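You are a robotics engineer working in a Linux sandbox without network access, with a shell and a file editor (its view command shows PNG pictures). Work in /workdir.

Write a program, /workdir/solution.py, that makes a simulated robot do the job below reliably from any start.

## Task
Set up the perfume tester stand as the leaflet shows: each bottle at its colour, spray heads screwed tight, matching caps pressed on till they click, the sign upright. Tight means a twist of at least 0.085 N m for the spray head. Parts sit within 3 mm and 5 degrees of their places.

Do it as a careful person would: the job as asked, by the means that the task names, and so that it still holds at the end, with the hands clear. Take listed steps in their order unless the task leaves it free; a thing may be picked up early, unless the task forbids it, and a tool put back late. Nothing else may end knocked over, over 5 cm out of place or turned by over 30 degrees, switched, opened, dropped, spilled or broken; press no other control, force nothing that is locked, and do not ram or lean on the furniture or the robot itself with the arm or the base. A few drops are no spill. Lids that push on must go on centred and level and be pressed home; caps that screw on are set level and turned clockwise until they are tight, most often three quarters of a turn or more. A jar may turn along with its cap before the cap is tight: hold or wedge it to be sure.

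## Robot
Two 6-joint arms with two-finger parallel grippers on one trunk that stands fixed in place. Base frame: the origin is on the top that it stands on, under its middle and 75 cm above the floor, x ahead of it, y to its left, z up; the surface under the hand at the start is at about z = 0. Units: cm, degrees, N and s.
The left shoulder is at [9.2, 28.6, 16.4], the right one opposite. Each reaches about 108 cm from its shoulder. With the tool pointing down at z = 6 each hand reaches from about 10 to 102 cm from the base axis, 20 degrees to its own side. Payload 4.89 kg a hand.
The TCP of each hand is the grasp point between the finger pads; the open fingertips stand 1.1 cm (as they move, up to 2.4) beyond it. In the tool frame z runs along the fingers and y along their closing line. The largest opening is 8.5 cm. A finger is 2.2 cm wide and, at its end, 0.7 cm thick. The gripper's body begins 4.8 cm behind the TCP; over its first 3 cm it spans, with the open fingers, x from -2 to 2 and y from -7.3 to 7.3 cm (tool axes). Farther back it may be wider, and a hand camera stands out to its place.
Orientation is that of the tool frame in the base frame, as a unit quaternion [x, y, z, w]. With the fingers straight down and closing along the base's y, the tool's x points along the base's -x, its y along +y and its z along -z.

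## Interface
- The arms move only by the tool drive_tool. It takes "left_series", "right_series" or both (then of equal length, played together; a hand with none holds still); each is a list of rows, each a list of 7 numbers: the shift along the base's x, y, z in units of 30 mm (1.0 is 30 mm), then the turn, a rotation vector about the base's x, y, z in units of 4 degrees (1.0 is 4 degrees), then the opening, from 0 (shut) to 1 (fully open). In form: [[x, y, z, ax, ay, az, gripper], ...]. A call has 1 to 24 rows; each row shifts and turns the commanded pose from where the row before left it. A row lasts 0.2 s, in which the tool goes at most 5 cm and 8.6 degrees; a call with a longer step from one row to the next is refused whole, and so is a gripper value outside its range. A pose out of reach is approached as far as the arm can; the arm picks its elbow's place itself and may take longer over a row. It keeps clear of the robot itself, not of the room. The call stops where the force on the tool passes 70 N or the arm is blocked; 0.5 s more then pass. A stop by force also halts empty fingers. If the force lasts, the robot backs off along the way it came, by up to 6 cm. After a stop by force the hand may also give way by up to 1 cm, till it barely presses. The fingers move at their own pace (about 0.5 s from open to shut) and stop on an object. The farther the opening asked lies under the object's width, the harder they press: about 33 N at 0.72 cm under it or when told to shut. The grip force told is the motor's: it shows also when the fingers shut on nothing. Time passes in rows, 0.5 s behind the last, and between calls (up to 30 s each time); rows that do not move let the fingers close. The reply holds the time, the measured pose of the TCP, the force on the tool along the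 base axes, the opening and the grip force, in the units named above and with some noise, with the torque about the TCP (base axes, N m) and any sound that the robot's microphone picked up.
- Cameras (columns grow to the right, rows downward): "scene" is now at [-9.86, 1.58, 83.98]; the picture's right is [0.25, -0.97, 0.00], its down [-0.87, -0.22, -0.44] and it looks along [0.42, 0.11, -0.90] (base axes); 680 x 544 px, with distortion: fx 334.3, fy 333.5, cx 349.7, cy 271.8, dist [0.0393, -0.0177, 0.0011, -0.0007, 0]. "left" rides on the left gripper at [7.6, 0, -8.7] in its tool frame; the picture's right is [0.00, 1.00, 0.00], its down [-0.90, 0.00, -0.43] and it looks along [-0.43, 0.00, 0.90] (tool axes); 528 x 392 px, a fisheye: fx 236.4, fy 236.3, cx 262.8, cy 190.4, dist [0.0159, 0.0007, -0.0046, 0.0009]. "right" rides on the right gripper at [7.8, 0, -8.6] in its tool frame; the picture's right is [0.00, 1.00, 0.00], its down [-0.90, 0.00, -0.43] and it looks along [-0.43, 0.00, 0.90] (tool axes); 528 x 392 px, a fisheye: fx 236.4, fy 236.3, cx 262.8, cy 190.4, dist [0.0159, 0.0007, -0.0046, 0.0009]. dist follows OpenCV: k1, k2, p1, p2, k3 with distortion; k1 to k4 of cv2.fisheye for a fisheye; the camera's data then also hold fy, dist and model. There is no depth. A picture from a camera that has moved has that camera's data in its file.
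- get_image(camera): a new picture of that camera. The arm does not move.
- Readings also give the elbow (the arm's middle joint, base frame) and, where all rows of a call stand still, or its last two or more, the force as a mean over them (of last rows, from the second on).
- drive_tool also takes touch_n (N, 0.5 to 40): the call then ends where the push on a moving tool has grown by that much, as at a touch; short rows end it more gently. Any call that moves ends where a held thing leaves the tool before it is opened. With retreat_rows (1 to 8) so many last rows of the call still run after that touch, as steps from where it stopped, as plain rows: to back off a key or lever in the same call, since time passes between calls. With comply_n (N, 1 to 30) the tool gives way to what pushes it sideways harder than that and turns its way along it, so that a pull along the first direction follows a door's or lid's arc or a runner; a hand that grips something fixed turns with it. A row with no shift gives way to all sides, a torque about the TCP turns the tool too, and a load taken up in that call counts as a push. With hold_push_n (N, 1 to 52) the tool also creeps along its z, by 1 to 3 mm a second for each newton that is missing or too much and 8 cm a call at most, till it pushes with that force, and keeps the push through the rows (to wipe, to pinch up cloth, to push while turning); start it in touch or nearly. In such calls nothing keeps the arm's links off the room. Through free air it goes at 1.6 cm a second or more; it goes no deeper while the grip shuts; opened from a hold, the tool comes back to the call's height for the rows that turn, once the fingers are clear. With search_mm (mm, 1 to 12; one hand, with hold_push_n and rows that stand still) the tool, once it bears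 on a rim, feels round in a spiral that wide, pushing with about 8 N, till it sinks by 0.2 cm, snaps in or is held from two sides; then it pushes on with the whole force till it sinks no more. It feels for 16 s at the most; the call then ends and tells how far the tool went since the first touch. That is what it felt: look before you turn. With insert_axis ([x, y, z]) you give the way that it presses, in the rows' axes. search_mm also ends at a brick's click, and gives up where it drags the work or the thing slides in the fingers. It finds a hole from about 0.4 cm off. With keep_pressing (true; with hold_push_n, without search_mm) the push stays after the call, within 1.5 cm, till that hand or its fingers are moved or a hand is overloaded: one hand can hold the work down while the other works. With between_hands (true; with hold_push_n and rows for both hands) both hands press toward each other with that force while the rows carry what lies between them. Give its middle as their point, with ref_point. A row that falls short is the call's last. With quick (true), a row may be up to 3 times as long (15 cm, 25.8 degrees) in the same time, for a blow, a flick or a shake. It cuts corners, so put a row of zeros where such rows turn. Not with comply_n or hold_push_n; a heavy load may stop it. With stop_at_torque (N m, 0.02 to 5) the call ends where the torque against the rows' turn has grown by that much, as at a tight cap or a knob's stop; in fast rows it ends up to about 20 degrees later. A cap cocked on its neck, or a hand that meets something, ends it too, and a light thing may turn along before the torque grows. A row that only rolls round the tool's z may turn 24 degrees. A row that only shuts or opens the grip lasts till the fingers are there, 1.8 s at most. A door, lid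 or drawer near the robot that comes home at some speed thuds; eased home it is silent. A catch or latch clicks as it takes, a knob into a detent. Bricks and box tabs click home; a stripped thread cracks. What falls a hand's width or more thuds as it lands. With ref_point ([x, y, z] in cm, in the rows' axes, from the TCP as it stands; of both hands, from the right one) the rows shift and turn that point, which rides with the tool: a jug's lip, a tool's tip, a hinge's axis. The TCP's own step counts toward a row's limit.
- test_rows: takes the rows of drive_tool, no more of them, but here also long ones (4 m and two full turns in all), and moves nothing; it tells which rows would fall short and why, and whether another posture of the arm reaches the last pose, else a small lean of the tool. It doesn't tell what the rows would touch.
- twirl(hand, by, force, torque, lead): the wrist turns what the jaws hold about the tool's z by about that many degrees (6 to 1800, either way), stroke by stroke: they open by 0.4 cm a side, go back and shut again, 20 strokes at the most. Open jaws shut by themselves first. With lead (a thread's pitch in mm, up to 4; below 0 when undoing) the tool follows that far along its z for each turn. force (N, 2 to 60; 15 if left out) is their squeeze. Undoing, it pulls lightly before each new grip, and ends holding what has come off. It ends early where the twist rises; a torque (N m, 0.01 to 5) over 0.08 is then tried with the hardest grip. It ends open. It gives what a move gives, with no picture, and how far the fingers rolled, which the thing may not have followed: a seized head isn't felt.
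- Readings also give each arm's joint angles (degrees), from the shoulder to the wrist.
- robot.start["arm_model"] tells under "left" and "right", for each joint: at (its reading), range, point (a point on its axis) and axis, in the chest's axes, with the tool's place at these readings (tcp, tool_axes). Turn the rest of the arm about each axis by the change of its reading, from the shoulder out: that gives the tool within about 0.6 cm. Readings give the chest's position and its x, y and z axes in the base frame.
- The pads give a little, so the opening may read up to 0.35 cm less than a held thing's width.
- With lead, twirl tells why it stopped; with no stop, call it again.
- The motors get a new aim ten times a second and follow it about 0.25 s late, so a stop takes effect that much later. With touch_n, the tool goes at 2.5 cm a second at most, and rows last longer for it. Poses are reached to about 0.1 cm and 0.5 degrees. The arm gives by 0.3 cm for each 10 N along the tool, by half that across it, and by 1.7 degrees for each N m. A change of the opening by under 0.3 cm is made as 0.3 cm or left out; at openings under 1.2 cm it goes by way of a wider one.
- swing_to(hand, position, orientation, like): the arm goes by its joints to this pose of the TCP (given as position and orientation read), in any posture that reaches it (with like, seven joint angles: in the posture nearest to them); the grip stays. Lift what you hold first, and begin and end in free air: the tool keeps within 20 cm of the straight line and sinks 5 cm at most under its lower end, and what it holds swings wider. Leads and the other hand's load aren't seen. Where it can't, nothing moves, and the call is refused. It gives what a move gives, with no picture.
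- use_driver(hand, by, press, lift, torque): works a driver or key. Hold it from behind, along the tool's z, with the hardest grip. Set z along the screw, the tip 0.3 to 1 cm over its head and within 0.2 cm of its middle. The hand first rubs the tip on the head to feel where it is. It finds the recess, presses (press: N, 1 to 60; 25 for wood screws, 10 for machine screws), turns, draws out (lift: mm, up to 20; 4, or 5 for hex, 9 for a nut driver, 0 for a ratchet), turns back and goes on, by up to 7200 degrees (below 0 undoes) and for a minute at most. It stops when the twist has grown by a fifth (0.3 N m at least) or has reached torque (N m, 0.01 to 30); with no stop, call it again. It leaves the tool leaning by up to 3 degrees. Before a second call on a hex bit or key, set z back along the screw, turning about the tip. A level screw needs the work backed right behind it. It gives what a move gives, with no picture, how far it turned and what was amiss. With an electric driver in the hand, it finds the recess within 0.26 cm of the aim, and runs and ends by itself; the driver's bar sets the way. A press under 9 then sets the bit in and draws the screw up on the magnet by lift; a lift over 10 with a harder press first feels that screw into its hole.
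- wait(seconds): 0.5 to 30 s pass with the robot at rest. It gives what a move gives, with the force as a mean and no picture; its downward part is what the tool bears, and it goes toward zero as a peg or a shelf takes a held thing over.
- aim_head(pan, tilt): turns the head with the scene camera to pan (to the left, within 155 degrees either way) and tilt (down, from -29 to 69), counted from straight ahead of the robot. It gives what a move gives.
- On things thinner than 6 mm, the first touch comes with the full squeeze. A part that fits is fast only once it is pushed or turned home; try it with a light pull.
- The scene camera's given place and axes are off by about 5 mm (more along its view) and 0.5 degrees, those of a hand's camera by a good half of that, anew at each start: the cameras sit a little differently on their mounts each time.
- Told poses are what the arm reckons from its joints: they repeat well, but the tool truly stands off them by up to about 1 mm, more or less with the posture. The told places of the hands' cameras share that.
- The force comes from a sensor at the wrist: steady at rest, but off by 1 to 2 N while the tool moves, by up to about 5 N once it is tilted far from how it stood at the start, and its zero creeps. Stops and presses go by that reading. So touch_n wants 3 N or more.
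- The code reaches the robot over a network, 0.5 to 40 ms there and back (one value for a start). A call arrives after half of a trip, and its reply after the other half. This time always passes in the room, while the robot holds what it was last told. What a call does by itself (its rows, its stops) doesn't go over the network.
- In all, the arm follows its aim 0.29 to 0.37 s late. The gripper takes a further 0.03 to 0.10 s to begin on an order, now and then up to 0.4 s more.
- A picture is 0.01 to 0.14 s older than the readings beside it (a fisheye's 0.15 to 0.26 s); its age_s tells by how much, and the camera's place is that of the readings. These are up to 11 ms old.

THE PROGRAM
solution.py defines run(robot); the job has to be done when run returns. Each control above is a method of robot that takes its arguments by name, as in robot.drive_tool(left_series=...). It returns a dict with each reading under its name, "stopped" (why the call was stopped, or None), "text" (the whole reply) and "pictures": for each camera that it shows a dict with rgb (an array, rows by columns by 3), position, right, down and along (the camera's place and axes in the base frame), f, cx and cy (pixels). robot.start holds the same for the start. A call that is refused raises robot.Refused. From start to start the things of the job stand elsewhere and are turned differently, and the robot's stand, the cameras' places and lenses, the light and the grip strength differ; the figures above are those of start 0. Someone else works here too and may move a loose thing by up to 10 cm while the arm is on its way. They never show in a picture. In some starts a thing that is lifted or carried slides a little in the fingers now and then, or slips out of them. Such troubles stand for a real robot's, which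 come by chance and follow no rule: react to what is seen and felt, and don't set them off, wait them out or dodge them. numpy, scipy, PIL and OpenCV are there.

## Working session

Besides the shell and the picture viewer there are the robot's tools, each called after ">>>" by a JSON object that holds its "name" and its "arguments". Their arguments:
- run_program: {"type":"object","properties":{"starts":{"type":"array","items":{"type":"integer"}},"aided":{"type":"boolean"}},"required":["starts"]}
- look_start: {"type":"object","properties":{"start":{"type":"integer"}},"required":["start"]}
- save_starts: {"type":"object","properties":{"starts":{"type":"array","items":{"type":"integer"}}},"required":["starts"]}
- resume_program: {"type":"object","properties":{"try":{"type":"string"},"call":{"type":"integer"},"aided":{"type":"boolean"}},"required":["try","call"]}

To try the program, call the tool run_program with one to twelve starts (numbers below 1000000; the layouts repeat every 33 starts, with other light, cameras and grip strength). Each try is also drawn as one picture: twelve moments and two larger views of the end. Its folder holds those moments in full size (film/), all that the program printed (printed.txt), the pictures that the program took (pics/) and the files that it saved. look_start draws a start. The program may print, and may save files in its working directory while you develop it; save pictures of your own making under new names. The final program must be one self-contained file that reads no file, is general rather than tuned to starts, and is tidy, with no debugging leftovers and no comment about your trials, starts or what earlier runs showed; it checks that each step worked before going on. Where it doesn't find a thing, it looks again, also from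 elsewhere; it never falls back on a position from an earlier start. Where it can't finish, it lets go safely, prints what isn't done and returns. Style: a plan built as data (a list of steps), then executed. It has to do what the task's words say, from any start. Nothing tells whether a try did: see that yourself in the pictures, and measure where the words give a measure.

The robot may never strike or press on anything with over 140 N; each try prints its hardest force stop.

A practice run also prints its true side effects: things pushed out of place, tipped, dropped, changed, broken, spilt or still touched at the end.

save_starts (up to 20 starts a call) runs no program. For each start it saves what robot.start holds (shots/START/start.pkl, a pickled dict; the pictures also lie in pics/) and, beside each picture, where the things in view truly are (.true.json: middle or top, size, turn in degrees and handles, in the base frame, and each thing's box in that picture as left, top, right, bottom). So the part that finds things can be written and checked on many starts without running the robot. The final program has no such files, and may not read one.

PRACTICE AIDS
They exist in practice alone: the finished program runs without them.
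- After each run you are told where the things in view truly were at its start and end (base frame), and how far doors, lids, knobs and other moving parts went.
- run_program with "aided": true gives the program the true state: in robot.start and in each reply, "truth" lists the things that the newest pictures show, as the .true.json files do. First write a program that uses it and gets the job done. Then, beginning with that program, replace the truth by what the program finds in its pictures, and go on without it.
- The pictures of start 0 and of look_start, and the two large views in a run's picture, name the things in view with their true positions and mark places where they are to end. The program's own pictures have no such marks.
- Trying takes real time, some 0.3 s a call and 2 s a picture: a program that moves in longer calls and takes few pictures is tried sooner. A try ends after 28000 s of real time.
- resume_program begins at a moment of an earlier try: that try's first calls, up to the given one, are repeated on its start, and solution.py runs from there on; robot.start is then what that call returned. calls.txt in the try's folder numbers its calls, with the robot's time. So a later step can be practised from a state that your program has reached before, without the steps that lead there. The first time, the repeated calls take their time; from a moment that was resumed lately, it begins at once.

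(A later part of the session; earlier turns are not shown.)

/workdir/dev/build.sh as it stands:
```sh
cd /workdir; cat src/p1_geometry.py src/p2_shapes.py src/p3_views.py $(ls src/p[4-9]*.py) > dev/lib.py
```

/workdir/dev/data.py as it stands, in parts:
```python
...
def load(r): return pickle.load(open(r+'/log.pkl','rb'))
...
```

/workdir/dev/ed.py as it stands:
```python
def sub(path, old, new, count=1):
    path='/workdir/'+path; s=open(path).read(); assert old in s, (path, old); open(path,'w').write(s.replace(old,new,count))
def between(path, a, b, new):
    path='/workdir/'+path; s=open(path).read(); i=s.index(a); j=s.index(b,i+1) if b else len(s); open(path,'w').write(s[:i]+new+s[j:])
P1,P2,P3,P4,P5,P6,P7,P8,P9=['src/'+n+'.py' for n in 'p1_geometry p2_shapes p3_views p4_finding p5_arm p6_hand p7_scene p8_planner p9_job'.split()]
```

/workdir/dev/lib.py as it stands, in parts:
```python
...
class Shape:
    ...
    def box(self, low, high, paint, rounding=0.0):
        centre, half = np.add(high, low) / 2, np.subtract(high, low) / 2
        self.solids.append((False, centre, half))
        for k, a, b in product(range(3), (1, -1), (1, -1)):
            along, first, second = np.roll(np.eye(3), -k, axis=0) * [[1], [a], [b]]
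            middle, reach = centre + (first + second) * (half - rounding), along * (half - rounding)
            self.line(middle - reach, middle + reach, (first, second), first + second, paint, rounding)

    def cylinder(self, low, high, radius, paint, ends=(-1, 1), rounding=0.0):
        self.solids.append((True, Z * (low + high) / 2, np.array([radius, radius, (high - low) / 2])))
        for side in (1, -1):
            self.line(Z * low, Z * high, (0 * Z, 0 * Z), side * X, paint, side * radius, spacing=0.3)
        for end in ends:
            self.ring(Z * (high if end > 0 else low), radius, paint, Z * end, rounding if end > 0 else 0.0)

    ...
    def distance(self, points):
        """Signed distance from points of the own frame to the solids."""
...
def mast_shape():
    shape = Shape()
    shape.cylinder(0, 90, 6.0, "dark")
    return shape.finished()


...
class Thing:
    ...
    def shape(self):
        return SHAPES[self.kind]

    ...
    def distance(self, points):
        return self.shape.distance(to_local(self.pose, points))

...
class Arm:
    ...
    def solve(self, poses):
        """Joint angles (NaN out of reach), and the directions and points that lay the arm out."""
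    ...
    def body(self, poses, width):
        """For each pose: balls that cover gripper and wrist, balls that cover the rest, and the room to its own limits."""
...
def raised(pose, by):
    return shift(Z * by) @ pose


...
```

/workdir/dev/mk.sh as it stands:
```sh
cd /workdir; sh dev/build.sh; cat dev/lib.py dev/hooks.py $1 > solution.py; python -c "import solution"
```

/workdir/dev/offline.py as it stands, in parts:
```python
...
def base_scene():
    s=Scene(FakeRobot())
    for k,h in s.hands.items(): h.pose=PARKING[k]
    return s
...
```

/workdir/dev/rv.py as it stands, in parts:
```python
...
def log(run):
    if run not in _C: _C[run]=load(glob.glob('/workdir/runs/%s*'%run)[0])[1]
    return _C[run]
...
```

View /workdir/view/a.png

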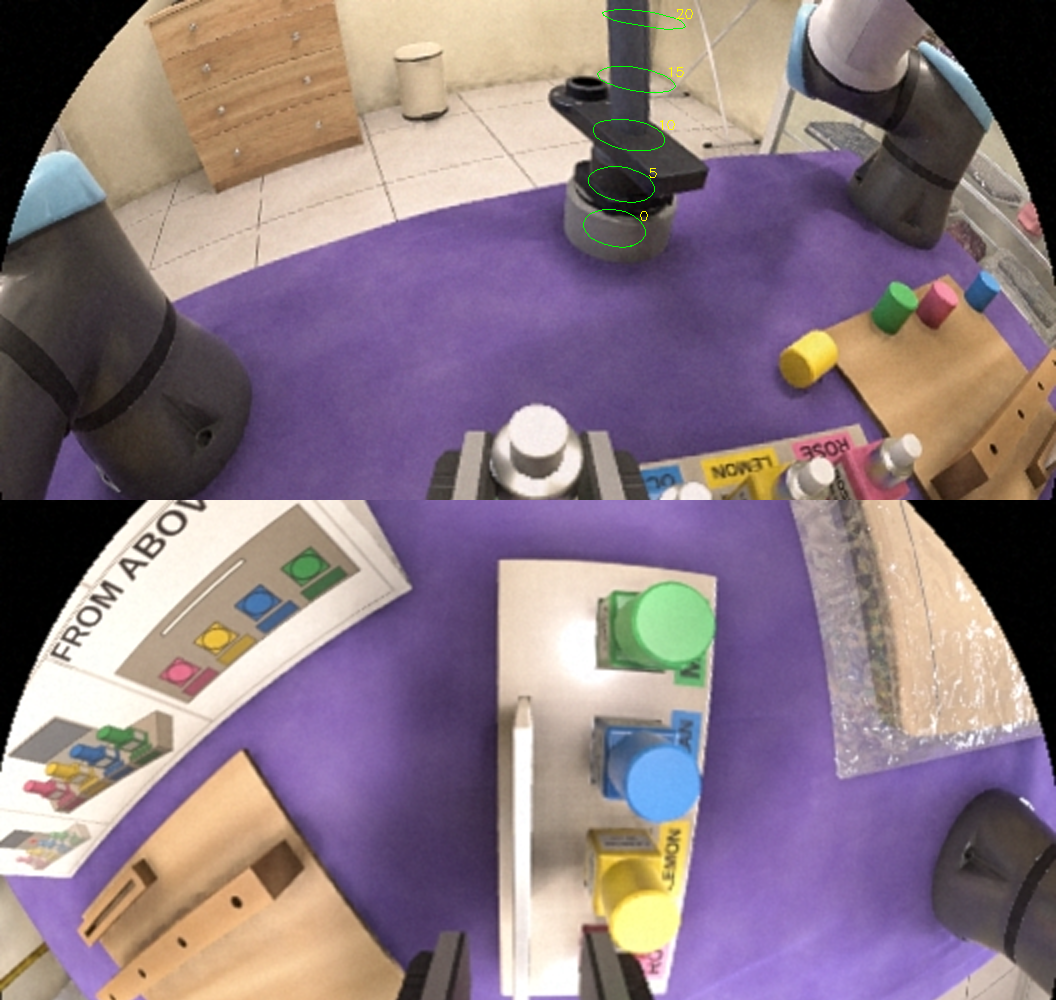

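```bash
cd /workdir/dev; export OMP_NUM_THREADS=1; python - <<'EOF'
from ed import *
sub(P2,'''    shape.cylinder(0, 90, 6.0, "dark")
''','''    shape.cylinder(0, 10.5, 7.6, "dark")
    shape.box((-14, -3.5, 0), (1.5, 3.5, 90), "dark")
''')
EOF
sh build.sh; python - <<'EOF'
import pickle,glob
print(sorted({tuple(pickle.load(open(f,'rb'))['head pan, tilt']) for f in glob.glob('/workdir/shots/*/start.pkl')}))
EOF
(python t_plan.py 23,0 25,0 27,0 > plan_a.txt &); python t_plan.py 24,0 29,0 31,0; sleep 20; cat plan_a.txt; cd ..; sh dev/mk.sh; cat dev/summ.py
```

```text
[(1.7, 65.0), (3.8, 58.8), (5.1, 62.4), (5.2, 63.1), (6.7, 60.7), (8.2, 63.9), (8.3, 61.1), (8.3, 61.6), (9.1, 66.0), (10.0, 51.0), (10.8, 62.2), (10.9, 64.3), (10.9, 64.9), (11.4, 60.8), (12.1, 62.0), (12.2, 65.6), (12.6, 61.2), (13.1, 62.4), (13.7, 65.6), (14.2, 63.3), (14.3, 68.8), (14.4, 64.0), (15.0, 59.5), (15.1, 63.3), (16.2, 64.3), (16.5, 58.6), (16.7, 60.1), (17.4, 62.4), (17.6, 63.0), (18.2, 56.0), (21.8, 60.2), (21.9, 65.8), (26.4, 59.1)]
24,0  He4.6>90 H/60:2.6 He5.5>90 H/60:2.6 C/90:4.1>90 C/45:2.9>0 46s
29,0  B/45:2.7>0 H/60:2.5 14s
31,0  H/60:2.5 He4.4>90 H/60:2.6 room[spray head] SIGN( HE3.2>90) H/60:2.6 51s
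23,0  B/75:4.5>90 B/45:2.9>0 He4.4>90 H/60:2.6 He4.4>90 H/60:2.6 He4.4>90 H/60:2.6 59s
25,0  H/45:3.4 He4.7>90 H/60:2.6 He5.4>90 H/60:2.6 45s
import sys,glob,re,numpy as np
def nums(s): return [float(x) for x in s.split()]
for f in sorted(glob.glob('/workdir/runs/%s*/trace.txt'%sys.argv[1])):
    L=open(f).read().split('\n'); out=[]; takes=0; turned=[]; acc=0; searches=0; lean=[]; lows=[]
    for l in L:
        if l.startswith('  take'): takes+=1
        m=re.search(r'v(\d+) grip (.*) d \[(.*?)\] \[(.*?)\] s(\S+) ?(?:err \[(.*)\])?',l)
        if m:
            d,r=nums(m[3]),nums(m[4]); e=nums(m[6]) if m[6] else [0]
            if max(map(abs,d))>0.2 or max(map(abs,r))>1.5 or max(map(abs,e))>0.25 or float(m[5])<0.42: out.append('v%s %s d%s r%s s%s e%s'%(m[1],m[2],d,r,m[5],e))
        m=re.search(r'fingers rolled: (\S+)',l)
        if m:
            acc+=float(m[1])
            if 'stopped' in l: turned.append(int(acc)); acc=0
        if 'search_mm' in l: searches+=1
        m=re.search(r'lean (\S+) s(\S+)',l)
        if m and l.startswith('   v'): lean.append(m[2])
        m=re.search(r'   v(\d+) (?!grip|lean)(.*) d .* s(\d\.\d+)',l)
        if m and float(m[3])<0.48: lows.append('v%s %s %s'%(m[1],m[2],m[3]))
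    print(f.split('/')[-2],'takes',takes,'searches',searches,'turned',turned,'lean',' '.join(lean),'low',lows)
    for o in out: print('    ',o)
```

```bash
cd /workdir/dev; python - <<'EOF'
from ed import *
sub(P2,'(-14, -3.5, 0)','(-14, -5, 0)')
EOF
cd ..; sh dev/build.sh; sh dev/mk.sh; cat dev/plan_a.txt | tail -1; wc -l solution.py
```

```text
27,0  He4.7>90 H/60:2.6 room[spray head] SIGN( HE1.6>90) H/60:2.6 37s
1878 solution.py
```

>>> {"name": "run_program", "arguments": {"starts": [68,75,23,14,12,67], "aided": true}}

```text
start 68: the program ran to its end; ended at 1106 s after 412 calls; force stops 0; side effects: none; picture: runs/018_start68/film.png
truly, at the start (base frame, cm): tester stand middle [30.4, -9.5, 1.8], turned -95.0 degrees; pink rose tester middle [26.6, 20.6, 4.6], turned -84.0 degrees; yellow lemon tester middle [26.2, 44.9, 1.8], turned -164.0 degrees; blue ocean tester middle [28.0, 13.2, 4.6], turned -90.0 degrees; green mint tester middle [31.0, 31.0, 4.6], turned -145.0 degrees; scent sign middle [40.6, 31.0, 8.3], turned -90.0 degrees; spray head middle [34.2, 44.5, 1.2], turned -24.0 degrees; pink tester cap middle [21.8, 31.4, 2.7], turned -94.0 degrees; spray head middle [31.6, 25.2, 2.0], turned -6.0 degrees; yellow tester cap middle [21.3, 13.2, 2.7], turned -90.0 degrees; spray head middle [34.8, 20.4, 5.0], turned -90.0 degrees; blue tester cap middle [21.1, 42.9, 1.6], turned 18.0 degrees; spray head middle [37.6, 14.7, 2.0], turned 5.0 degrees; green tester cap middle [21.3, 20.4, 2.7], turned -90.0 degrees; tester stand leaflet middle [56.2, 22.1, 13.3], turned -92.0 degrees; perfume bottle trigger middle [66.2, -13.8, 2.9], turned to -0.0 degrees (shut 0.0, open 16.0)
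truly, at the end (base frame, cm): tester stand middle [30.4, -9.5, 1.8], turned -95.0 degrees; pink rose tester middle [30.0, 0.2, 5.0], turned -93.0 degrees; yellow lemon tester middle [29.5, -6.2, 5.0], turned 87.0 degrees; blue ocean tester middle [28.9, -12.6, 5.0], turned 177.0 degrees; green mint tester middle [28.4, -18.9, 5.0], turned 85.0 degrees; scent sign middle [40.5, 31.0, 8.3], turned -90.0 degrees; spray head middle [29.5, -6.2, 6.6], turned -1.0 degrees; pink tester cap middle [21.8, 31.4, 2.7], turned -94.0 degrees; spray head middle [28.9, -12.6, 6.6], turned 117.0 degrees; yellow tester cap middle [21.3, 13.2, 2.7], turned -90.0 degrees; spray head middle [30.0, 0.2, 6.6], turned -108.0 degrees; spray head middle [46.1, -22.1, 1.2], turned 93.0 degrees; green tester cap middle [21.3, 20.4, 2.7], turned -90.0 degrees; tester stand leaflet middle [55.2, 23.3, 13.3], turned -93.0 degrees
truly, parts that move: perfume bottle trigger turns from 0 (shut) to 16 (open) degrees: -0 at the start, -0 to -0 on the way, -0 at the end
seat the blue spray head: the spray head won't go into its place
seat the green spray head: the fingers met something on their way to the spray head
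seat the green spray head: the fingers met something on their way to the spray head
seat the green spray head: the fingers met something on their way to the spray head
seat the green spray head: the fingers met something on their way to the spray head
seat the green spray head: the fingers met something on their way to the spray head
seat the green spray head: the fingers met something on their way to the spray head
Not done: seat the green spray head, tighten the green spray head, seat the pink cap, press the pink cap, seat the yellow cap, press the yellow cap, seat the blue cap, press the blue cap, seat the green cap, press the green cap, seat the sign, straighten the sign, check
END t1106/w1494

start 75: the program ran to its end; ended at 625 s after 226 calls; force stops 0; side effects: none; picture: runs/018_start75/film.png
truly, at the start (base frame, cm): tester stand middle [28.5, -13.4, 1.8], turned -163.0 degrees; pink rose tester middle [28.0, 20.4, 4.6], turned -90.0 degrees; yellow lemon tester middle [27.2, 33.3, 4.6], turned -173.0 degrees; blue ocean tester middle [29.1, 13.9, 4.6], turned -47.0 degrees; green mint tester middle [28.0, 27.6, 4.6], turned -90.0 degrees; scent sign middle [40.5, 31.0, 8.3], turned -90.0 degrees; spray head middle [37.8, 35.9, 2.0], turned -2.0 degrees; pink tester cap middle [21.6, 26.1, 2.7], turned 72.0 degrees; spray head middle [38.5, 25.4, 2.0], turned -175.0 degrees; yellow tester cap middle [18.9, 11.7, 2.7], turned -62.0 degrees; spray head middle [34.8, 20.4, 5.0], turned -90.0 degrees; blue tester cap middle [21.3, 34.8, 2.7], turned -90.0 degrees; spray head middle [34.9, 7.9, 1.2], turned 72.0 degrees; green tester cap middle [21.3, 20.4, 2.7], turned -90.0 degrees; tester stand leaflet middle [55.2,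 20.6, 13.3], turned -90.0 degrees; perfume bottle trigger middle [66.2, -13.8, 2.9], turned to -0.0 degrees (shut 0.0, open 16.0)
truly, at the end (base frame, cm): tester stand middle [28.5, -13.4, 1.8], turned -163.0 degrees; pink rose tester middle [37.3, -9.4, 5.0], turned -72.0 degrees; yellow lemon tester middle [31.2, -11.3, 5.0], turned 108.0 degrees; blue ocean tester middle [25.0, -13.2, 5.0], turned -73.0 degrees; green mint tester middle [18.9, -15.1, 5.0], turned -163.0 degrees; scent sign middle [41.7, 30.7, 8.3], turned -91.0 degrees; spray head middle [25.4, 0.9, 1.2], turned 0.0 degrees; pink tester cap middle [21.6, 25.9, 2.7], turned 72.0 degrees; spray head middle [25.0, -13.2, 7.2], turned 101.0 degrees; yellow tester cap middle [18.8, 11.5, 2.7], turned -63.0 degrees; spray head middle [37.3, -9.4, 6.6], turned -114.0 degrees; blue tester cap middle [21.4, 34.6, 2.7], turned -91.0 degrees; spray head middle [31.2, -11.3, 6.6], turned 42.0 degrees; green tester cap middle [21.2, 20.2, 2.7], turned -91.0 degrees; bagged beige trousers middle [35.2, -47.3, 2.9], turned -103.0 degrees; folded sarong middle [35.3, -47.4, 0.9], turned -103.0 degrees
truly, parts that move: perfume bottle trigger turns from 0 (shut) to 16 (open) degrees: -0 at the start, -0 to -0 on the way, -0 at the end
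seat the blue spray head: the right hand was stopped: it fell short
seat the blue spray head: the right hand was stopped: it fell short
seat the blue spray head: the right hand was stopped: it fell short
seat the blue spray head: the right hand was stopped: it fell short
seat the blue spray head: the right hand was stopped: it fell short
seat the blue spray head: the right hand was stopped: it fell short
Not done: seat the blue spray head, tighten the blue spray head, seat the green spray head, tighten the green spray head, seat the pink cap, press the pink cap, seat the yellow cap, press the yellow cap, seat the blue cap, press the blue cap, seat the green cap, press the green cap, seat the sign, straighten the sign, check
END t625/w953

start 23: the program ran to its end; ended at 1096 s after 397 calls; force stops 0; side effects: none; picture: runs/018_start23/film.png
truly, at the start (base frame, cm): tester stand middle [23.3, -10.5, 1.8], turned -10.0 degrees; pink rose tester middle [28.0, 20.4, 4.6], turned -90.0 degrees; yellow lemon tester middle [29.7, 44.7, 1.8], turned 65.0 degrees; blue ocean tester middle [28.0, 13.2, 4.6], turned -90.0 degrees; green mint tester middle [28.0, 27.6, 4.6], turned -90.0 degrees; scent sign middle [40.6, 31.0, 8.3], turned -90.0 degrees; spray head middle [35.2, 41.7, 1.2], turned -67.0 degrees; pink tester cap middle [21.3, 27.6, 2.7], turned -90.0 degrees; spray head middle [34.8, 27.6, 5.0], turned -90.0 degrees; yellow tester cap middle [20.6, 10.4, 2.7], turned 7.0 degrees; spray head middle [32.1, 18.8, 2.0], turned -4.0 degrees; blue tester cap middle [21.3, 34.8, 2.7], turned -90.0 degrees; spray head middle [31.7, 12.4, 2.0], turned -21.0 degrees; green tester cap middle [21.3, 20.4, 2.7], turned -90.0 degrees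; tester stand leaflet middle [55.8, 16.1, 13.3], turned -88.0 degrees; perfume bottle trigger middle [66.2, -13.8, 2.9], turned to -0.0 degrees (shut 0.0, open 16.0)
truly, at the end (base frame, cm): tester stand middle [23.3, -10.5, 1.8], turned -10.0 degrees; pink rose tester middle [13.6, -10.0, 5.0], turned 171.0 degrees; yellow lemon tester middle [20.0, -11.1, 5.0], turned -100.0 degrees; blue ocean tester middle [26.3, -12.2, 5.0], turned -100.0 degrees; green mint tester middle [32.6, -13.4, 5.0], turned -99.0 degrees; scent sign middle [24.1, -6.1, 9.1], turned -10.0 degrees; pink tester cap middle [13.7, -10.0, 9.4], turned -145.0 degrees; yellow tester cap middle [20.0, -11.1, 9.3], turned -10.0 degrees; blue tester cap middle [26.3, -12.2, 9.3], turned -89.0 degrees; green tester cap middle [32.6, -13.4, 9.3], turned -124.0 degrees; tester stand leaflet middle [55.8, 16.1, 13.3], turned -88.0 degrees; folded sweatshirt middle [87.4, 28.6, 13.8], turned -101.0 degrees
truly, parts that move: perfume bottle trigger turns from 0 (shut) to 16 (open) degrees: -0 at the start, -0 to -0 on the way, -0 at the end
seat the blue spray head: the spray head slipped out of the fingers
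The tester stand is set up.
END t1096/w1460

start 14: the program ran to its end; ended at 543 s after 226 calls; force stops 0; side effects: none; picture: runs/018_start14/film.png
truly, at the start (base frame, cm): tester stand middle [25.9, -9.4, 1.8], turned 47.0 degrees; pink rose tester middle [28.0, 20.4, 4.6], turned -90.0 degrees; yellow lemon tester middle [28.0, 34.8, 4.6], turned -90.0 degrees; blue ocean tester middle [29.3, 13.9, 4.6], turned 135.0 degrees; green mint tester middle [28.0, 27.6, 4.6], turned -90.0 degrees; scent sign middle [40.5, 31.0, 8.3], turned -90.0 degrees; spray head middle [37.4, 36.9, 2.0], turned 1.0 degrees; pink tester cap middle [21.3, 27.6, 2.7], turned -90.0 degrees; spray head middle [34.8, 27.6, 5.0], turned -90.0 degrees; yellow tester cap middle [19.4, 6.2, 1.6], turned -5.0 degrees; spray head middle [38.4, 19.0, 2.0], turned 162.0 degrees; blue tester cap middle [21.3, 34.8, 2.7], turned -90.0 degrees; spray head middle [38.1, 2.7, 1.2], turned 92.0 degrees; green tester cap middle [20.4, 19.8, 2.7], turned -88.0 degrees; perfume bottle trigger middle [66.2, -13.8, 2.9], turned to -0.0 degrees (shut 0.0, open 16.0); perfume spray bottle middle [62.9, -20.7, 2.9], turned 173.0 degrees
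truly, at the end (base frame, cm): tester stand middle [25.9, -9.4, 1.8], turned 47.0 degrees; pink rose tester middle [20.2, -17.2, 5.0], turned -41.0 degrees; yellow lemon tester middle [24.5, -12.6, 5.0], turned 137.0 degrees; blue ocean tester middle [28.9, -7.8, 5.0], turned 137.0 degrees; green mint tester middle [33.3, -3.1, 5.0], turned -133.0 degrees; scent sign middle [40.5, 31.0, 8.3], turned -90.0 degrees; pink tester cap middle [21.3, 27.6, 2.7], turned -90.0 degrees; spray head middle [20.2, -17.2, 6.6], turned -149.0 degrees; yellow tester cap middle [19.4, 6.2, 1.6], turned -5.0 degrees; spray head middle [38.4, 19.0, 2.0], turned 162.0 degrees; blue tester cap middle [21.3, 34.8, 2.7], turned -90.0 degrees; spray head middle [46.1, -17.0, 1.2], turned 87.0 degrees; green tester cap middle [20.4, 19.8, 2.7], turned -88.0 degrees; tester stand leaflet middle [53.9, 23.3, 13.3], turned -92.0 degrees; folded sweatshirt middle [87.4, 28.6, 13.8], turned -101.0 degrees
truly, parts that move: perfume bottle trigger turns from 0 (shut) to 16 (open) degrees: -0 at the start, -0 to -0 on the way, -0 at the end
seat the yellow spray head: the fingers met something on their way to the spray head
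seat the yellow spray head: the fingers met something on their way to the spray head
seat the yellow spray head: the fingers met something on their way to the spray head
seat the yellow spray head: the fingers met something on their way to the spray head
seat the yellow spray head: the fingers met something on their way to the spray head
seat the yellow spray head: the fingers met something on their way to the spray head
Not done: seat the yellow spray head, tighten the yellow spray head, seat the blue spray head, tighten the blue spray head, seat the green spray head, tighten the green spray head, seat the pink cap, press the pink cap, seat the yellow cap, press the yellow cap, seat the blue cap, press the blue cap, seat the green cap, press the green cap, seat the sign, straighten the sign, check
END t543/w713

start 12: the program ran to its end; ended at 1040 s after 381 calls; force stops 0; side effects: none; picture: runs/018_start12/film.png
truly, at the start (base frame, cm): tester stand middle [27.5, -10.6, 1.8], turned -51.0 degrees; pink rose tester middle [28.0, 20.4, 4.6], turned -90.0 degrees; yellow lemon tester middle [26.1, 33.1, 4.6], turned -116.0 degrees; blue ocean tester middle [29.7, 10.1, 4.6], turned -65.0 degrees; green mint tester middle [28.0, 27.6, 4.6], turned -90.0 degrees; scent sign middle [40.5, 31.0, 8.3], turned -90.0 degrees; spray head middle [37.1, 40.3, 1.2], turned 94.0 degrees; pink tester cap middle [21.3, 27.6, 2.7], turned -90.0 degrees; spray head middle [34.8, 27.6, 5.0], turned -90.0 degrees; yellow tester cap middle [19.1, 13.1, 2.7], turned 103.0 degrees; spray head middle [34.8, 20.4, 5.0], turned -90.0 degrees; blue tester cap middle [20.6, 42.6, 1.6], turned -177.0 degrees; spray head middle [38.7, 7.5, 1.2], turned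 -104.0 degrees; green tester cap middle [21.3, 20.4, 2.7], turned -90.0 degrees; tester stand leaflet middle [54.7, 15.5, 13.3], turned -91.0 degrees; perfume bottle trigger middle [66.2, -13.8, 2.9], turned to -0.0 degrees (shut 0.0, open 16.0)
truly, at the end (base frame, cm): tester stand middle [27.6, -10.6, 1.8], turned -51.0 degrees; pink rose tester middle [20.6, -3.9, 5.0], turned -141.0 degrees; yellow lemon tester middle [24.6, -8.8, 5.0], turned 129.0 degrees; blue ocean tester middle [28.6, -13.8, 5.0], turned -141.0 degrees; green mint tester middle [32.6, -18.8, 5.0], turned -141.0 degrees; scent sign middle [31.0, -7.8, 9.1], turned -51.0 degrees; pink tester cap middle [20.6, -3.9, 9.3], turned -133.0 degrees; yellow tester cap middle [24.6, -8.8, 9.3], turned 97.0 degrees; blue tester cap middle [28.6, -13.8, 9.3], turned 24.0 degrees; green tester cap middle [32.6, -18.8, 9.3], turned -121.0 degrees; tester stand leaflet middle [54.7, 15.5, 13.3], turned -91.0 degrees; folded sweatshirt middle [87.4, 28.6, 13.8], turned -101.0 degrees
truly, parts that move: perfume bottle trigger turns from 0 (shut) to 16 (open) degrees: -0 at the start, -0 to -0 on the way, -0 at the end
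seat the blue cap: the left hand was stopped: it fell short
seat the blue cap: the left hand was stopped: it fell short
The tester stand is set up.
END t1040/w1359

start 67: the program ran to its end; ended at 999 s after 365 calls; force stops 0; side effects: none; picture: runs/018_start67/film.png
truly, at the start (base frame, cm): tester stand middle [29.1, -10.3, 1.8], turned -105.0 degrees; pink rose tester middle [28.0, 20.4, 4.6], turned -90.0 degrees; yellow lemon tester middle [29.2, 44.1, 1.8], turned -87.0 degrees; blue ocean tester middle [31.4, 12.3, 4.6], turned 12.0 degrees; green mint tester middle [29.4, 26.0, 4.6], turned 65.0 degrees; scent sign middle [40.6, 31.0, 8.3], turned -90.0 degrees; spray head middle [34.0, 38.4, 4.8], turned -101.0 degrees; pink tester cap middle [21.5, 26.4, 2.7], turned 81.0 degrees; spray head middle [34.8, 27.6, 5.0], turned -90.0 degrees; yellow tester cap middle [20.2, 6.1, 1.6], turned -171.0 degrees; spray head middle [34.8, 20.4, 5.0], turned -90.0 degrees; blue tester cap middle [22.8, 38.4, 2.7], turned -180.0 degrees; spray head middle [37.3, 10.8, 2.0], turned 147.0 degrees; green tester cap middle [19.8, 19.2, 2.7], turned 57.0 degrees; perfume bottle trigger middle [66.2, -13.8, 2.9], turned to -0.0 degrees (shut 0.0, open 16.0); perfume spray bottle middle [62.9, -20.7, 2.9], turned 173.0 degrees
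truly, at the end (base frame, cm): tester stand middle [29.1, -10.3, 1.8], turned -105.0 degrees; pink rose tester middle [30.4, -0.7, 5.0], turned -14.0 degrees; yellow lemon tester middle [28.8, -6.9, 5.0], turned -105.0 degrees; blue ocean tester middle [27.1, -13.1, 5.0], turned -104.0 degrees; green mint tester middle [25.5, -19.3, 5.0], turned -15.0 degrees; scent sign middle [33.4, -11.4, 9.1], turned -105.0 degrees; pink tester cap middle [30.4, -0.7, 9.3], turned 44.0 degrees; yellow tester cap middle [28.8, -6.9, 9.3], turned 1.0 degrees; blue tester cap middle [27.1, -13.1, 9.3], turned 159.0 degrees; green tester cap middle [25.5, -19.3, 9.3], turned 18.0 degrees; tester stand leaflet middle [55.3, 16.0, 13.3], turned -89.0 degrees; folded sweatshirt middle [87.4, 28.6, 13.8], turned -101.0 degrees
truly, parts that move: perfume bottle trigger turns from 0 (shut) to 16 (open) degrees: -0 at the start, -0 to -0 on the way, -0 at the end
The tester stand is set up.
END t999/w1330
```

```bash
cd /workdir; python dev/summ.py 018 | cut -c1-220; for s in 14; do grep -n -A22 "seat the yellow spray head t" runs/018_start$s/trace.txt | head -42 | cut -c1-170; done
```

```text
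018_start12 takes 21 searches 2 turned [700, 700, 700, 672] lean 0.71 0.54 0.09 low []
     v25 spray head d[-0.04, -0.02, 0.23] r[0.0, -0.0, -0.1] s0.37 e[0.0, 0.2, -0.32]
     v30 spray head d[-0.01, -0.03, -0.04] r[-0.0, -0.0, 0.1] s0.25 e[0.07, -0.03, 0.08]
     v50 blue cap d[-0.06, 0.06, -0.08] r[-0.0, 0.1, 0.0] s0.31 e[0.03, 0.1, -0.15]
018_start14 takes 7 searches 0 turned [686] lean  low []
018_start23 takes 22 searches 2 turned [691, 659, 654, 721] lean 0.20 0.21 0.70 0.66 0.55 0.26 low []
     v13 yellow bottle d[0.18, 0.07, 0.29] r[0.0, -0.2, 0.1] s0.52 e[-0.07, 0.05, -0.01]
     v44 spray head d[-0.24, 0.05, 0.19] r[0.0, -0.2, 0.1] s0.52 e[-0.0, 0.06, -0.37]
     v59 sign d[0.0, -0.01, -0.0] r[-0.1, -0.0, 0.0] s0.53 e[-0.08, 0.03, 0.41]
018_start67 takes 20 searches 5 turned [691, 700, 700, 663] lean 0.42 0.70 0.11 0.66 0.08 0.38 low []
     v18 blue bottle d[0.03, 0.12, 0.04] r[0.0, -0.1, 0.2] s0.59 e[0.04, -0.28, -0.1]
     v20 green bottle d[0.07, 0.12, 0.12] r[0.0, 0.2, 0.2] s0.47 e[0.02, -0.26, -0.11]
     v39 yellow cap d[-0.03, 0.02, -0.08] r[0.0, -0.0, 0.0] s0.27 e[0.02, -0.17, -0.09]
     v44 blue cap d[-0.01, 0.06, -0.08] r[0.0, -0.0, 0.0] s0.37 e[0.14, -0.09, -0.04]
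018_start68 takes 16 searches 4 turned [700, 721, 729] lean  low []
     v35 spray head d[-0.02, -0.03, -0.09] r[0.0, 0.0, -0.1] s0.71 e[-0.27, -0.17, -0.16]
     v36 spray head d[-0.02, 0.04, -0.06] r[-0.0, -0.1, 0.0] s0.72 e[-0.39, -0.19, -0.04]
     v37 spray head d[-0.01, -0.01, -0.04] r[-0.0, -0.1, 0.2] s0.60 e[-0.41, -0.2, -0.13]
     v38 spray head d[-0.0, 0.01, 0.0] r[-0.0, -0.1, 0.2] s0.61 e[-0.36, -0.15, -0.07]
     v58 spray head d[-0.03, -0.01, 0.5] r[0.0, -0.0, -0.2] s0.56 e[-0.18, 0.19, -0.54]
018_start75 takes 13 searches 1 turned [691, 700] lean  low []
     v22 spray head d[0.03, -0.01, 0.33] r[-0.0, -0.0, 0.1] s0.31 e[-0.07, -0.15, -0.39]
     v31 spray head d[-0.08, 0.02, -0.16] r[-0.0, -0.0, 0.1] s0.44 e[-0.0, -0.04, 0.28]
     v33 spray head d[0.05, 0.04, 0.11] r[0.0, -0.0, -0.2] s0.41 e[-0.07, 0.07, -0.01]
     v34 sign d[-0.0, 0.03, 0.0] r[0.2, -0.0, -0.0] s0.60 e[0.01, 0.28, -0.09]
40:## seat the yellow spray head t277/w404
41-   v21 spray head d [ 0.11  0.06 -0.  ] 0.5 s0.70 err [ 0.02  0.   -0.05]
42-  take left spray head(38.12,2.70,1.15|90) lean 1/90 w2.4 o3.2 g[-1.5  0.   5.3]
43-   v22 grip spray head d [-0.02  0.01 -0.09] [-0.   0.   0.1] s0.74 err [0.04 0.04 0.05]
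44-   . 306.0 {'touch_n': 4} z2.64 F [0.4, 0.0, 1.1] row 7 (left): touch was asked; the commanded pose now lies o
45-  let go spray head(46.07,-17.03,1.21|90)
46-   v23 spray head d [ 0.01 -0.02  0.  ] 0.4 s0.72 err [-0.09 -0.02 -0.02]
47-   . 325.4 {'touch_n': 6} z6.52 F [1.6, -0.9, 0.6] the left forearm leant on something, up to 80 N hardest press of base, trunk or arm so far: 80 N stops so far: 1 row
48-   . 326.6 {} z7.92 F [2.5, -0.9, 0.8] hardest press of base, trunk or arm so far: 80 N stops so far: 1
49-seat the yellow spray head: the fingers met something on their way to the spray head
50-   . 328.4 {} z19.95 F [2.2, -0.7, 0.8] hardest press of base, trunk or arm so far: 80 N stops so far: 1
51-   . 332.6 {} z30.50 F [2.1, -1.0, 0.4] hardest press of base, trunk or arm so far: 80 N stops so far: 1
52-   . 335.0 {} z30.52 F [2.0, -0.1, 0.4] hardest press of base, trunk or arm so far: 80 N stops so far: 1
53-   . 337.3 {} z30.54 F [1.5, 0.2, 1.1] hardest press of base, trunk or arm so far: 80 N stops so far: 1
54-   . 339.9 {} z30.45 F [1.7, -0.1, 0.7] hardest press of base, trunk or arm so far: 80 N stops so far: 1
55-   . 341.9 {} z30.49 F [0.6, -0.9, 0.1] hardest press of base, trunk or arm so far: 80 N stops so far: 1
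56-   . 344.4 {} z30.51 F [0.0, -0.7, 0.1] hardest press of base, trunk or arm so far: 80 N stops so far: 1
57-   . 347.2 {} z30.53 F [0.3, -0.8, -0.2] hardest press of base, trunk or arm so far: 80 N stops so far: 1
58-## surveyed t347/w489 v 31 missing [] sign 1 seated 5
59:## seat the yellow spray head t347/w489
60-   . 361.1 {} z7.99 F [-0.5, -0.4, -0.5] hardest press of base, trunk or arm so far: 80 N stops so far: 1
61-   v31 spray head d [0.12 0.06 0.  ] 0.1 s0.74 err [-0.07  0.02 -0.03]
62-   . 364.0 {} z7.95 F [1.7, -0.5, 1.0] hardest press of base, trunk or arm so far: 80 N stops so far: 1
63-   . 367.4 {'touch_n': 6} z6.61 F [1.5, -0.6, 0.4] the left forearm leant on something, up to 79 N hardest press of base, trunk or arm so far: 80 N stops so far: 2 row
64-   . 368.6 {} z7.94 F [2.3, -1.0, 1.1] hardest press of base, trunk or arm so far: 80 N stops so far: 2
65-seat the yellow spray head: the fingers met something on their way to the spray head
66-   . 370.4 {} z19.93 F [2.5, -0.8, 0.4] hardest press of base, trunk or arm so far: 80 N stops so far: 2
67-   . 374.6 {} z30.47 F [1.8, -1.0, 0.8] hardest press of base, trunk or arm so far: 80 N stops so far: 2
68-   . 377.0 {} z30.46 F [1.2, -0.3, 0.3] hardest press of base, trunk or arm so far: 80 N stops so far: 2
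69-   . 379.1 {} z30.55 F [1.6, -0.1, 0.8] hardest press of base, trunk or arm so far: 80 N stops so far: 2
70-   . 381.5 {} z30.47 F [2.0, -0.6, 0.8] hardest press of base, trunk or arm so far: 80 N stops so far: 2
71-   . 383.5 {} z30.55 F [0.6, -0.1, -0.1] hardest press of base, trunk or arm so far: 80 N stops so far: 2
72-   . 386.0 {} z30.45 F [0.9, -0.6, -0.1] hardest press of base, trunk or arm so far: 80 N stops so far: 2
73-   . 388.8 {} z30.50 F [0.0, -0.6, 0.1] hardest press of base, trunk or arm so far: 80 N stops so far: 2
74-## surveyed t389/w535 v 39 missing [] sign 1 seated 5
75:## seat the yellow spray head t389/w535
76-   . 402.9 {} z7.99 F [-0.4, 0.2, -0.7] hardest press of base, trunk or arm so far: 80 N stops so far: 2
77-   v39 spray head d [0.09 0.02 0.  ] 0.2 s0.71 err [-0.12 -0.01 -0.01]
78-   . 405.9 {} z8.04 F [1.8, -1.2, 1.0] hardest press of base, trunk or arm so far: 80 N stops so far: 2
79-   . 409.4 {'touch_n': 6} z6.73 F [2.0, -0.4, 0.5] the left forearm leant on something, up to 80 N hardest press of base, trunk or arm so far: 80 N stops so far: 3 row
80-   . 410.6 {} z7.98 F [2.9, -1.1, 0.6] hardest press of base, trunk or arm so far: 80 N stops so far: 3
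81-seat the yellow spray head: the fingers met something on their way to the spray head
```

```bash
cd /workdir; grep -A34 "seat the blue spray head t" runs/018_start75/trace.txt | head -48 | cut -c1-190; echo; grep -A16 "seat the blue cap t" runs/018_start12/trace.txt | head -40 | cut -c1-170; head -c 1500 runs/018_start12/calls.txt
```

```text
## seat the blue spray head t413/w589
  make room for spray head(38.35,25.34,1.98|90)
   v29 sign d [-0.04  0.2   0.  ] 0.4 s0.81 err [-0.08  0.21 -0.07]
  take right sign(40.42,31.21,8.23|4) lean 4/0 w0.5 o1.9 g[ 0.   0.  14.4]
   . 452.1 {'touch_n': 4} z14.34 F [-0.2, 0.8, 0.6] row 9 (right): touch was asked; the commanded pose now lies 
   v30 spray head d [ 0.01  0.06 -0.  ] 0.1 s0.64 err [-0.13 -0.   -0.02]
  take left spray head(38.37,25.40,1.98|90) lean 0/90 w3.0 o4.5 g[0.  2.6 6.1]
   v31 grip spray head d [-0.08  0.02 -0.16] [-0.  -0.   0.1] s0.44 err [-0.   -0.04  0.28]
   . 486.6 {'touch_n': 4} z3.85 F [0.2, -0.3, 0.5] row 5 (left): touch was asked; the commanded pose now lies o
  let go spray head(15.98,-0.00,1.39|90)
   v32 spray head d [0.03 0.   0.  ] 0.1 s0.62 err [-0.06  0.05 -0.02]
  take left spray head(37.74,35.95,1.98|90) lean 15/90 w3.0 o5.3 g[0.  2.6 6.1]
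   v33 grip spray head d [0.05 0.04 0.11] [ 0.  -0.  -0.2] s0.41 err [-0.07  0.07 -0.01]
   . 521.7 {'touch_n': 4} z3.90 F [-0.1, 0.2, 0.8] row 6 (left): touch was asked; the commanded pose now lies o
  let go spray head(24.99,1.01,1.17|90)
   v34 grip sign d [-0.    0.03  0.  ] [ 0.2 -0.  -0. ] s0.60 err [ 0.01  0.28 -0.09]
   v34 board d [0.06 0.06 0.  ] 0.1 s0.74 err [-0.05  0.07  0.  ]
   . 538.3 {'touch_n': 4} z16.90 F [-0.2, -0.3, 0.8] row 9 (right): touch was asked; the commanded pose now lies 
   . 540.1 {'hold_push_n': 12} z16.93 F [-1.1, -1.0, 13.4]
  let go sign(41.01,30.95,8.25|0)
   v35 spray head d [-0.02 -0.01  0.  ] 0.5 s0.71 err [-0.02 -0.01 -0.02]
  take right spray head(15.98,-0.01,1.18|90) lean 30/60 w2.4 o3.2 g[-1.7  0.   6.3]
   v36 grip spray head d [-0.04  0.07 -0.1 ] [-0. -0.  0.] s0.43 err [-0.09  0.01  0.04]
   v36 stand d [0.24 0.13 0.  ] 0.1 s0.69 err [0.13 0.23 0.  ]
   v37 grip spray head d [-0.04  0.02 -0.05] [-0.   0.2  0. ] s0.59 err [-0.19  0.12  0.08]
   v37 stand d [0.01 0.01 0.  ] 0.1 s0.76 err [0.14 0.24 0.  ]
   . 596.9 {'touch_n': 5} z15.28 F [2.0, 0.6, -1.0] right hand out of reach, approached as far as the arm can: r
   . 616.5 {'hold_push_n': 5, 'search_mm': 3} z9.78 F [1.6, 1.8, -0.9] right hand out of reach, approached as far as the arm can: r the right went: [-0.28, -0.33, -0.74] row 3 (right): it sa
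  let go spray head(24.96,-13.29,7.44|1)
   . 619.2 {} z11.29 F [2.1, 0.7, -1.8] right hand out of reach, approached as far as the arm can: r
seat the blue spray head: the right hand was stopped: it fell short
   . 620.1 {} z11.37 F [2.4, 0.9, -1.6] right hand out of reach, approached as far as the arm can: r
seat the blue spray head: the right hand was stopped: it fell short
   . 621.0 {} z11.37 F [2.2, 0.9, -1.8] right hand out of reach, approached as far as the arm can: r
seat the blue spray head: the right hand was stopped: it fell short

## seat the blue cap t795/w1085
   . 806.2 {} z9.44 F [1.2, -1.0, 0.6] left hand out of reach, approached as far as the arm can: ro
seat the blue cap: the left hand was stopped: it fell short
   . 807.1 {} z9.44 F [1.2, -1.0, 0.2] left hand out of reach, approached as far as the arm can: ro
seat the blue cap: the left hand was stopped: it fell short
## surveyed t827/w1116 v 47 missing [] sign 1 seated 10
## seat the blue cap t827/w1116
   v47 blue cap d [-0.01  0.04  0.  ] 0.8 s0.75 err [0.02 0.1  0.05]
  take left blue cap(20.62,42.70,1.65|88) lean 30/90 w3.8 o4.9 g[0.  1.4 1.9]
   v48 grip blue cap d [-0.04  0.02 -0.09] [ 0. -0.  0.] s0.54 err [-0.01  0.03  0.04]
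   . 862.9 {'touch_n': 4} z3.12 F [1.4, 0.1, 0.6] row 6 (left): touch was asked; the commanded pose now lies o
  let go blue cap(37.03,0.96,1.76|90)
   v49 blue cap d [0.34 0.13 0.01] 0.8 s0.77 err [0.04 0.13 0.04]
  take left blue cap(37.34,1.13,1.64|90) lean 45/45 w3.3 o4.4 g[-1.1  0.   3.6]
   v50 grip blue cap d [-0.06  0.06 -0.08] [-0.   0.1  0. ] s0.31 err [ 0.03  0.1  -0.15]
  let go blue cap(15.92,-20.98,1.83|0)
   v51 blue cap d [-0.04  0.03  0.  ] 0.1 s0.73 err [0.06 0.03 0.  ]
  take left blue cap(15.96,-20.97,1.90|0) lean 0/0 w3.3 o4.7 g[-0.   0.   4.4]
   v52 grip blue cap d [0.03 0.04 0.05] [-0.  0. -0.] s0.43 err [0.01 0.1  0.07]
   v52 stand d [0.01 0.02 0.  ] 0.0 s0.86 err [0.07 0.14 0.  ]
  let go blue cap(28.54,-13.74,9.43|0)
## press the blue cap t922/w1219
   v53 stand d [ 0.01 -0.01  0.  ] 0.0 s0.87 err [0.08 0.13 0.  ]
1 5.3 s drive_tool
2 9.6 s drive_tool
3 10.7 s drive_tool
4 13.4 s drive_tool
5 13.5 s get_image
6 14.7 s drive_tool
7 17.0 s drive_tool
8 17.0 s get_image
9 18.2 s drive_tool
10 20.5 s drive_tool
11 20.5 s get_image
12 21.7 s drive_tool
13 24.2 s drive_tool
14 24.2 s get_image
15 26.2 s drive_tool
16 26.3 s get_image
17 28.9 s drive_tool
18 28.9 s get_image
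19 31.7 s drive_tool
20 31.7 s get_image
21 40.8 s drive_tool
22 42.9 s drive_tool
23 42.9 s get_image
24 46.9 s drive_tool
25 46.9 s get_image
26 50.9 s drive_tool
27 50.9 s get_image
28 75.1 s drive_tool
29 75.1 s get_image
30 76.8 s drive_tool
31 79.6 s drive_tool
32 81.4 s drive_tool
33 83.5 s drive_tool
34 84.8 s drive_tool
35 88.1 s drive_tool
36 88.1 s get_image
37 89.3 s drive_tool
38 93.0 s drive_tool
39 94.3 s drive_tool
40 96.2 s drive_tool
41 101.7 s drive_tool
42 102.8 s drive_tool
43 102.8 s get_image
44 104.5 s drive_tool
45 107.6 s drive_tool
46 108.9 s drive_tool
47 111.0 s drive_tool
48 112.3 s drive_tool
49 117.6 s drive_tool
50 119.3 s drive_tool
51 119.3 s get_image
52 120.5 s drive_tool
53 124.2 s drive_tool
54 125.3 s drive_tool
55 127.2 s drive_tool
56 131.2 s drive_tool
57 131.2 s get_image
58 132.8 s drive_tool
59 135.9 s drive_tool
60 137.0 s drive_tool
61 139.1 s drive_tool
62 140.4 s drive_tool
63 144.3 s drive_tool
64 144.4 s get_image
65 145.6 s drive_tool
66 149.3 s drive_tool
67 150.4 s drive_tool
68 152.2 s drive_tool
69 156.1 s drive_tool
70 156.2 s get_image
71 157.8 s drive_tool
72 160
```

```bash
cd /workdir/dev; ls ../runs/018_start14/film ../runs/018_start68/film | tr '\n' ' '; cat > tmp.py <<'EOF'
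from rv import *
from offline import *
s=base_scene()
l=log('018_start75')[37]; h=s.hands['right']; P=l[2]; print(P)
for dz in (0,-2,-4,-6,-8):
    Q=raised(P,dz)[None]; near,links,spare=h.arm.body(Q,2.4)
    j,inw,el,fo,wr=h.arm.solve(Q)
    print(Q[0,2,3].round(1),j.round(),spare.round(1),el.round(),fo.round(),wr.round(),(s.mast.distance(links[...,:3])-links[...,3]).min().round(1),(s.mast.distance(near[...,:3])-near[...,3]).min().round(1))
EOF
python tmp.py; grep -n -B1 -A1 "80[0-9]\.[0-9] s" ../runs/018_start12/calls.txt | head; grep -n "59[0-9]\.[0-9] s" ../runs/018_start75/calls.txt;  grep -n " 32[0-9]\.[0-9] s" ../runs/018_start14/calls.txt
```

```text
../runs/018_start14/film: 00_0s.png 01_19s.png 02_46s.png 03_88s.png 04_119s.png 05_142s.png 06_180s.png 07_240s.png 08_325s.png 09_383s.png 10_487s.png 11_543s.png  ../runs/018_start68/film: 00_0s.png 01_23s.png 02_86s.png 03_116s.png 04_151s.png 05_216s.png 06_272s.png 07_424s.png 08_564s.png 09_727s.png 10_1031s.png 11_1106s.png [[ -0.49  -0.16   0.86  23.6 ]
 [ -0.08   0.99   0.14 -13.24]
 [ -0.87  -0.    -0.5   16.54]
 [  0.     0.     0.     1.  ]]
16.5 [[ 65.   3. 159. 206. 136.  36.]] [1.] [[  7. -40.  59.]] [[ -0. -23.  22.]] [[  3. -17.  29.]] 21.7 7.3
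14.5 [[ 65.  10. 159. 214. 136.  36.]] [0.7] [[  9. -35.  58.]] [[ -0. -23.  20.]] [[  3. -17.  27.]] 18.3 7.3
12.5 [[ 65.  18. 160. 222. 136.  36.]] [0.6] [[ 12. -30.  57.]] [[ -0. -23.  18.]] [[  3. -17.  25.]] 13.2 7.3
10.5 [[ 65.  26. 160. 230. 136.  36.]] [0.5] [[ 14. -25.  55.]] [[ -0. -23.  16.]] [[  3. -17.  23.]] 8.3 7.3
8.5 [[ 65.  34. 160. 237. 136.  36.]] [0.6] [[ 16. -21.  52.]] [[ -0. -23.  14.]] [[  3. -17.  21.]] 3.9 7.3
252-252 795.0 s drive_tool
253:253 802.1 s drive_tool
254:254 806.2 s drive_tool
255:255 807.1 s drive_tool
256-256 812.3 s drive_tool
211:211 592.9 s drive_tool
212:212 592.9 s get_image
213:213 594.0 s drive_tool
214:214 594.0 s get_image
215:215 595.1 s drive_tool
216:216 596.9 s drive_tool
122:122 321.9 s drive_tool
123:123 325.4 s drive_tool
124:124 326.6 s drive_tool
125:125 328.4 s drive_tool
```

View /workdir/runs/018_start14/film.png

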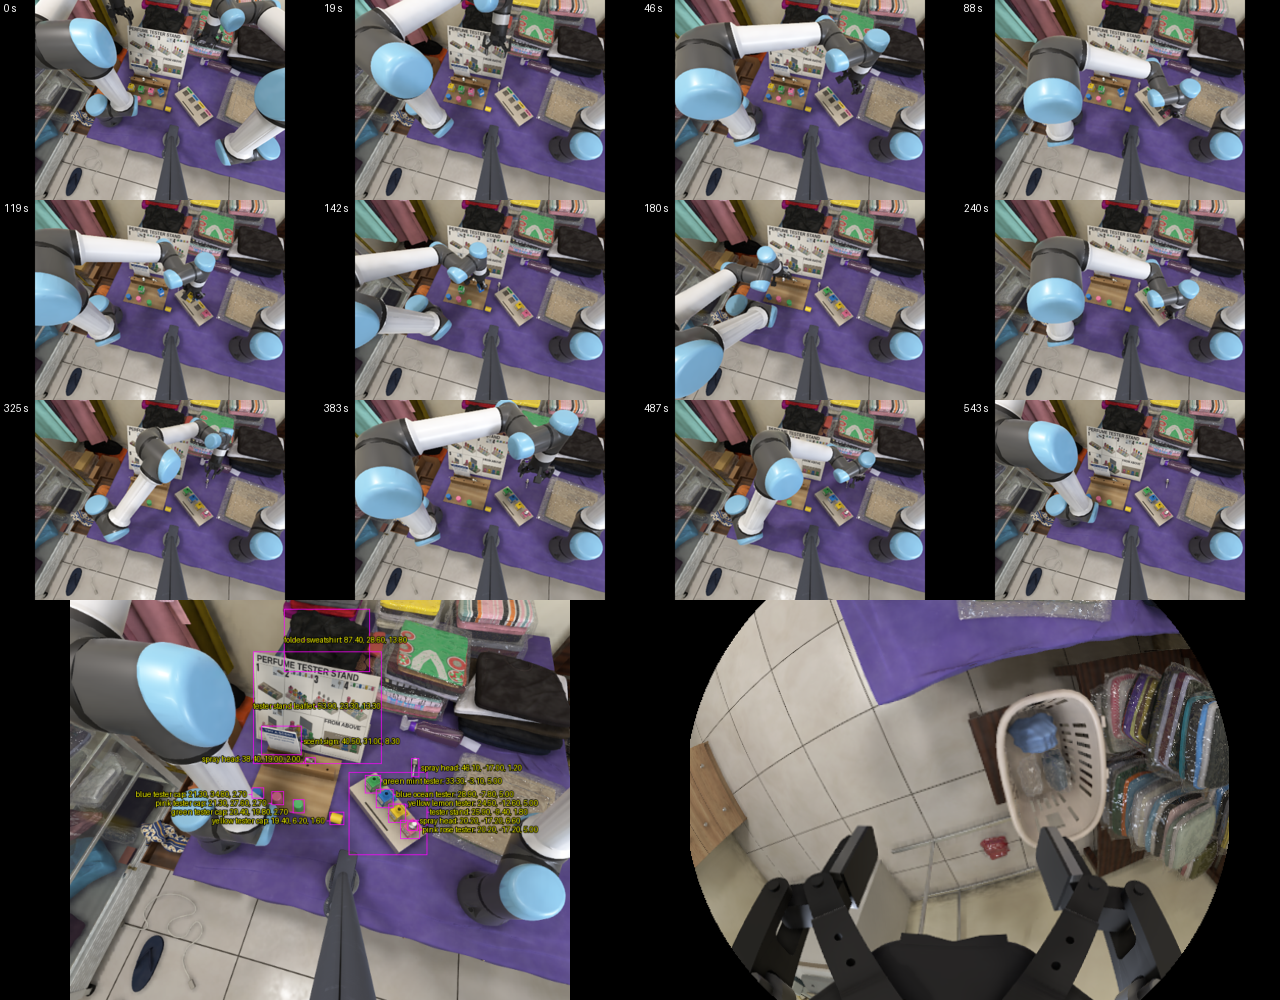

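```bash
cd /workdir; cp dev/lib.py solution.py; cat >> solution.py <<'EOF'
def run(robot):
    st=robot.start
    for name in ('right','left'):
        print(name,st[name+'_position'],st[name+'_joint angles'])
    print(st['text'][-700:])
    name='right' if st['right_position'][1]>-40 else 'left'
    for row in ([0,0,-0.5,0,0,0,0.3],[0,0,0.5,0,0,0,0.3]):
        r=robot.test_rows(**{name+'_series':[row]*6}); print(r['text'][-900:])
EOF
```

```text
(no output)
```

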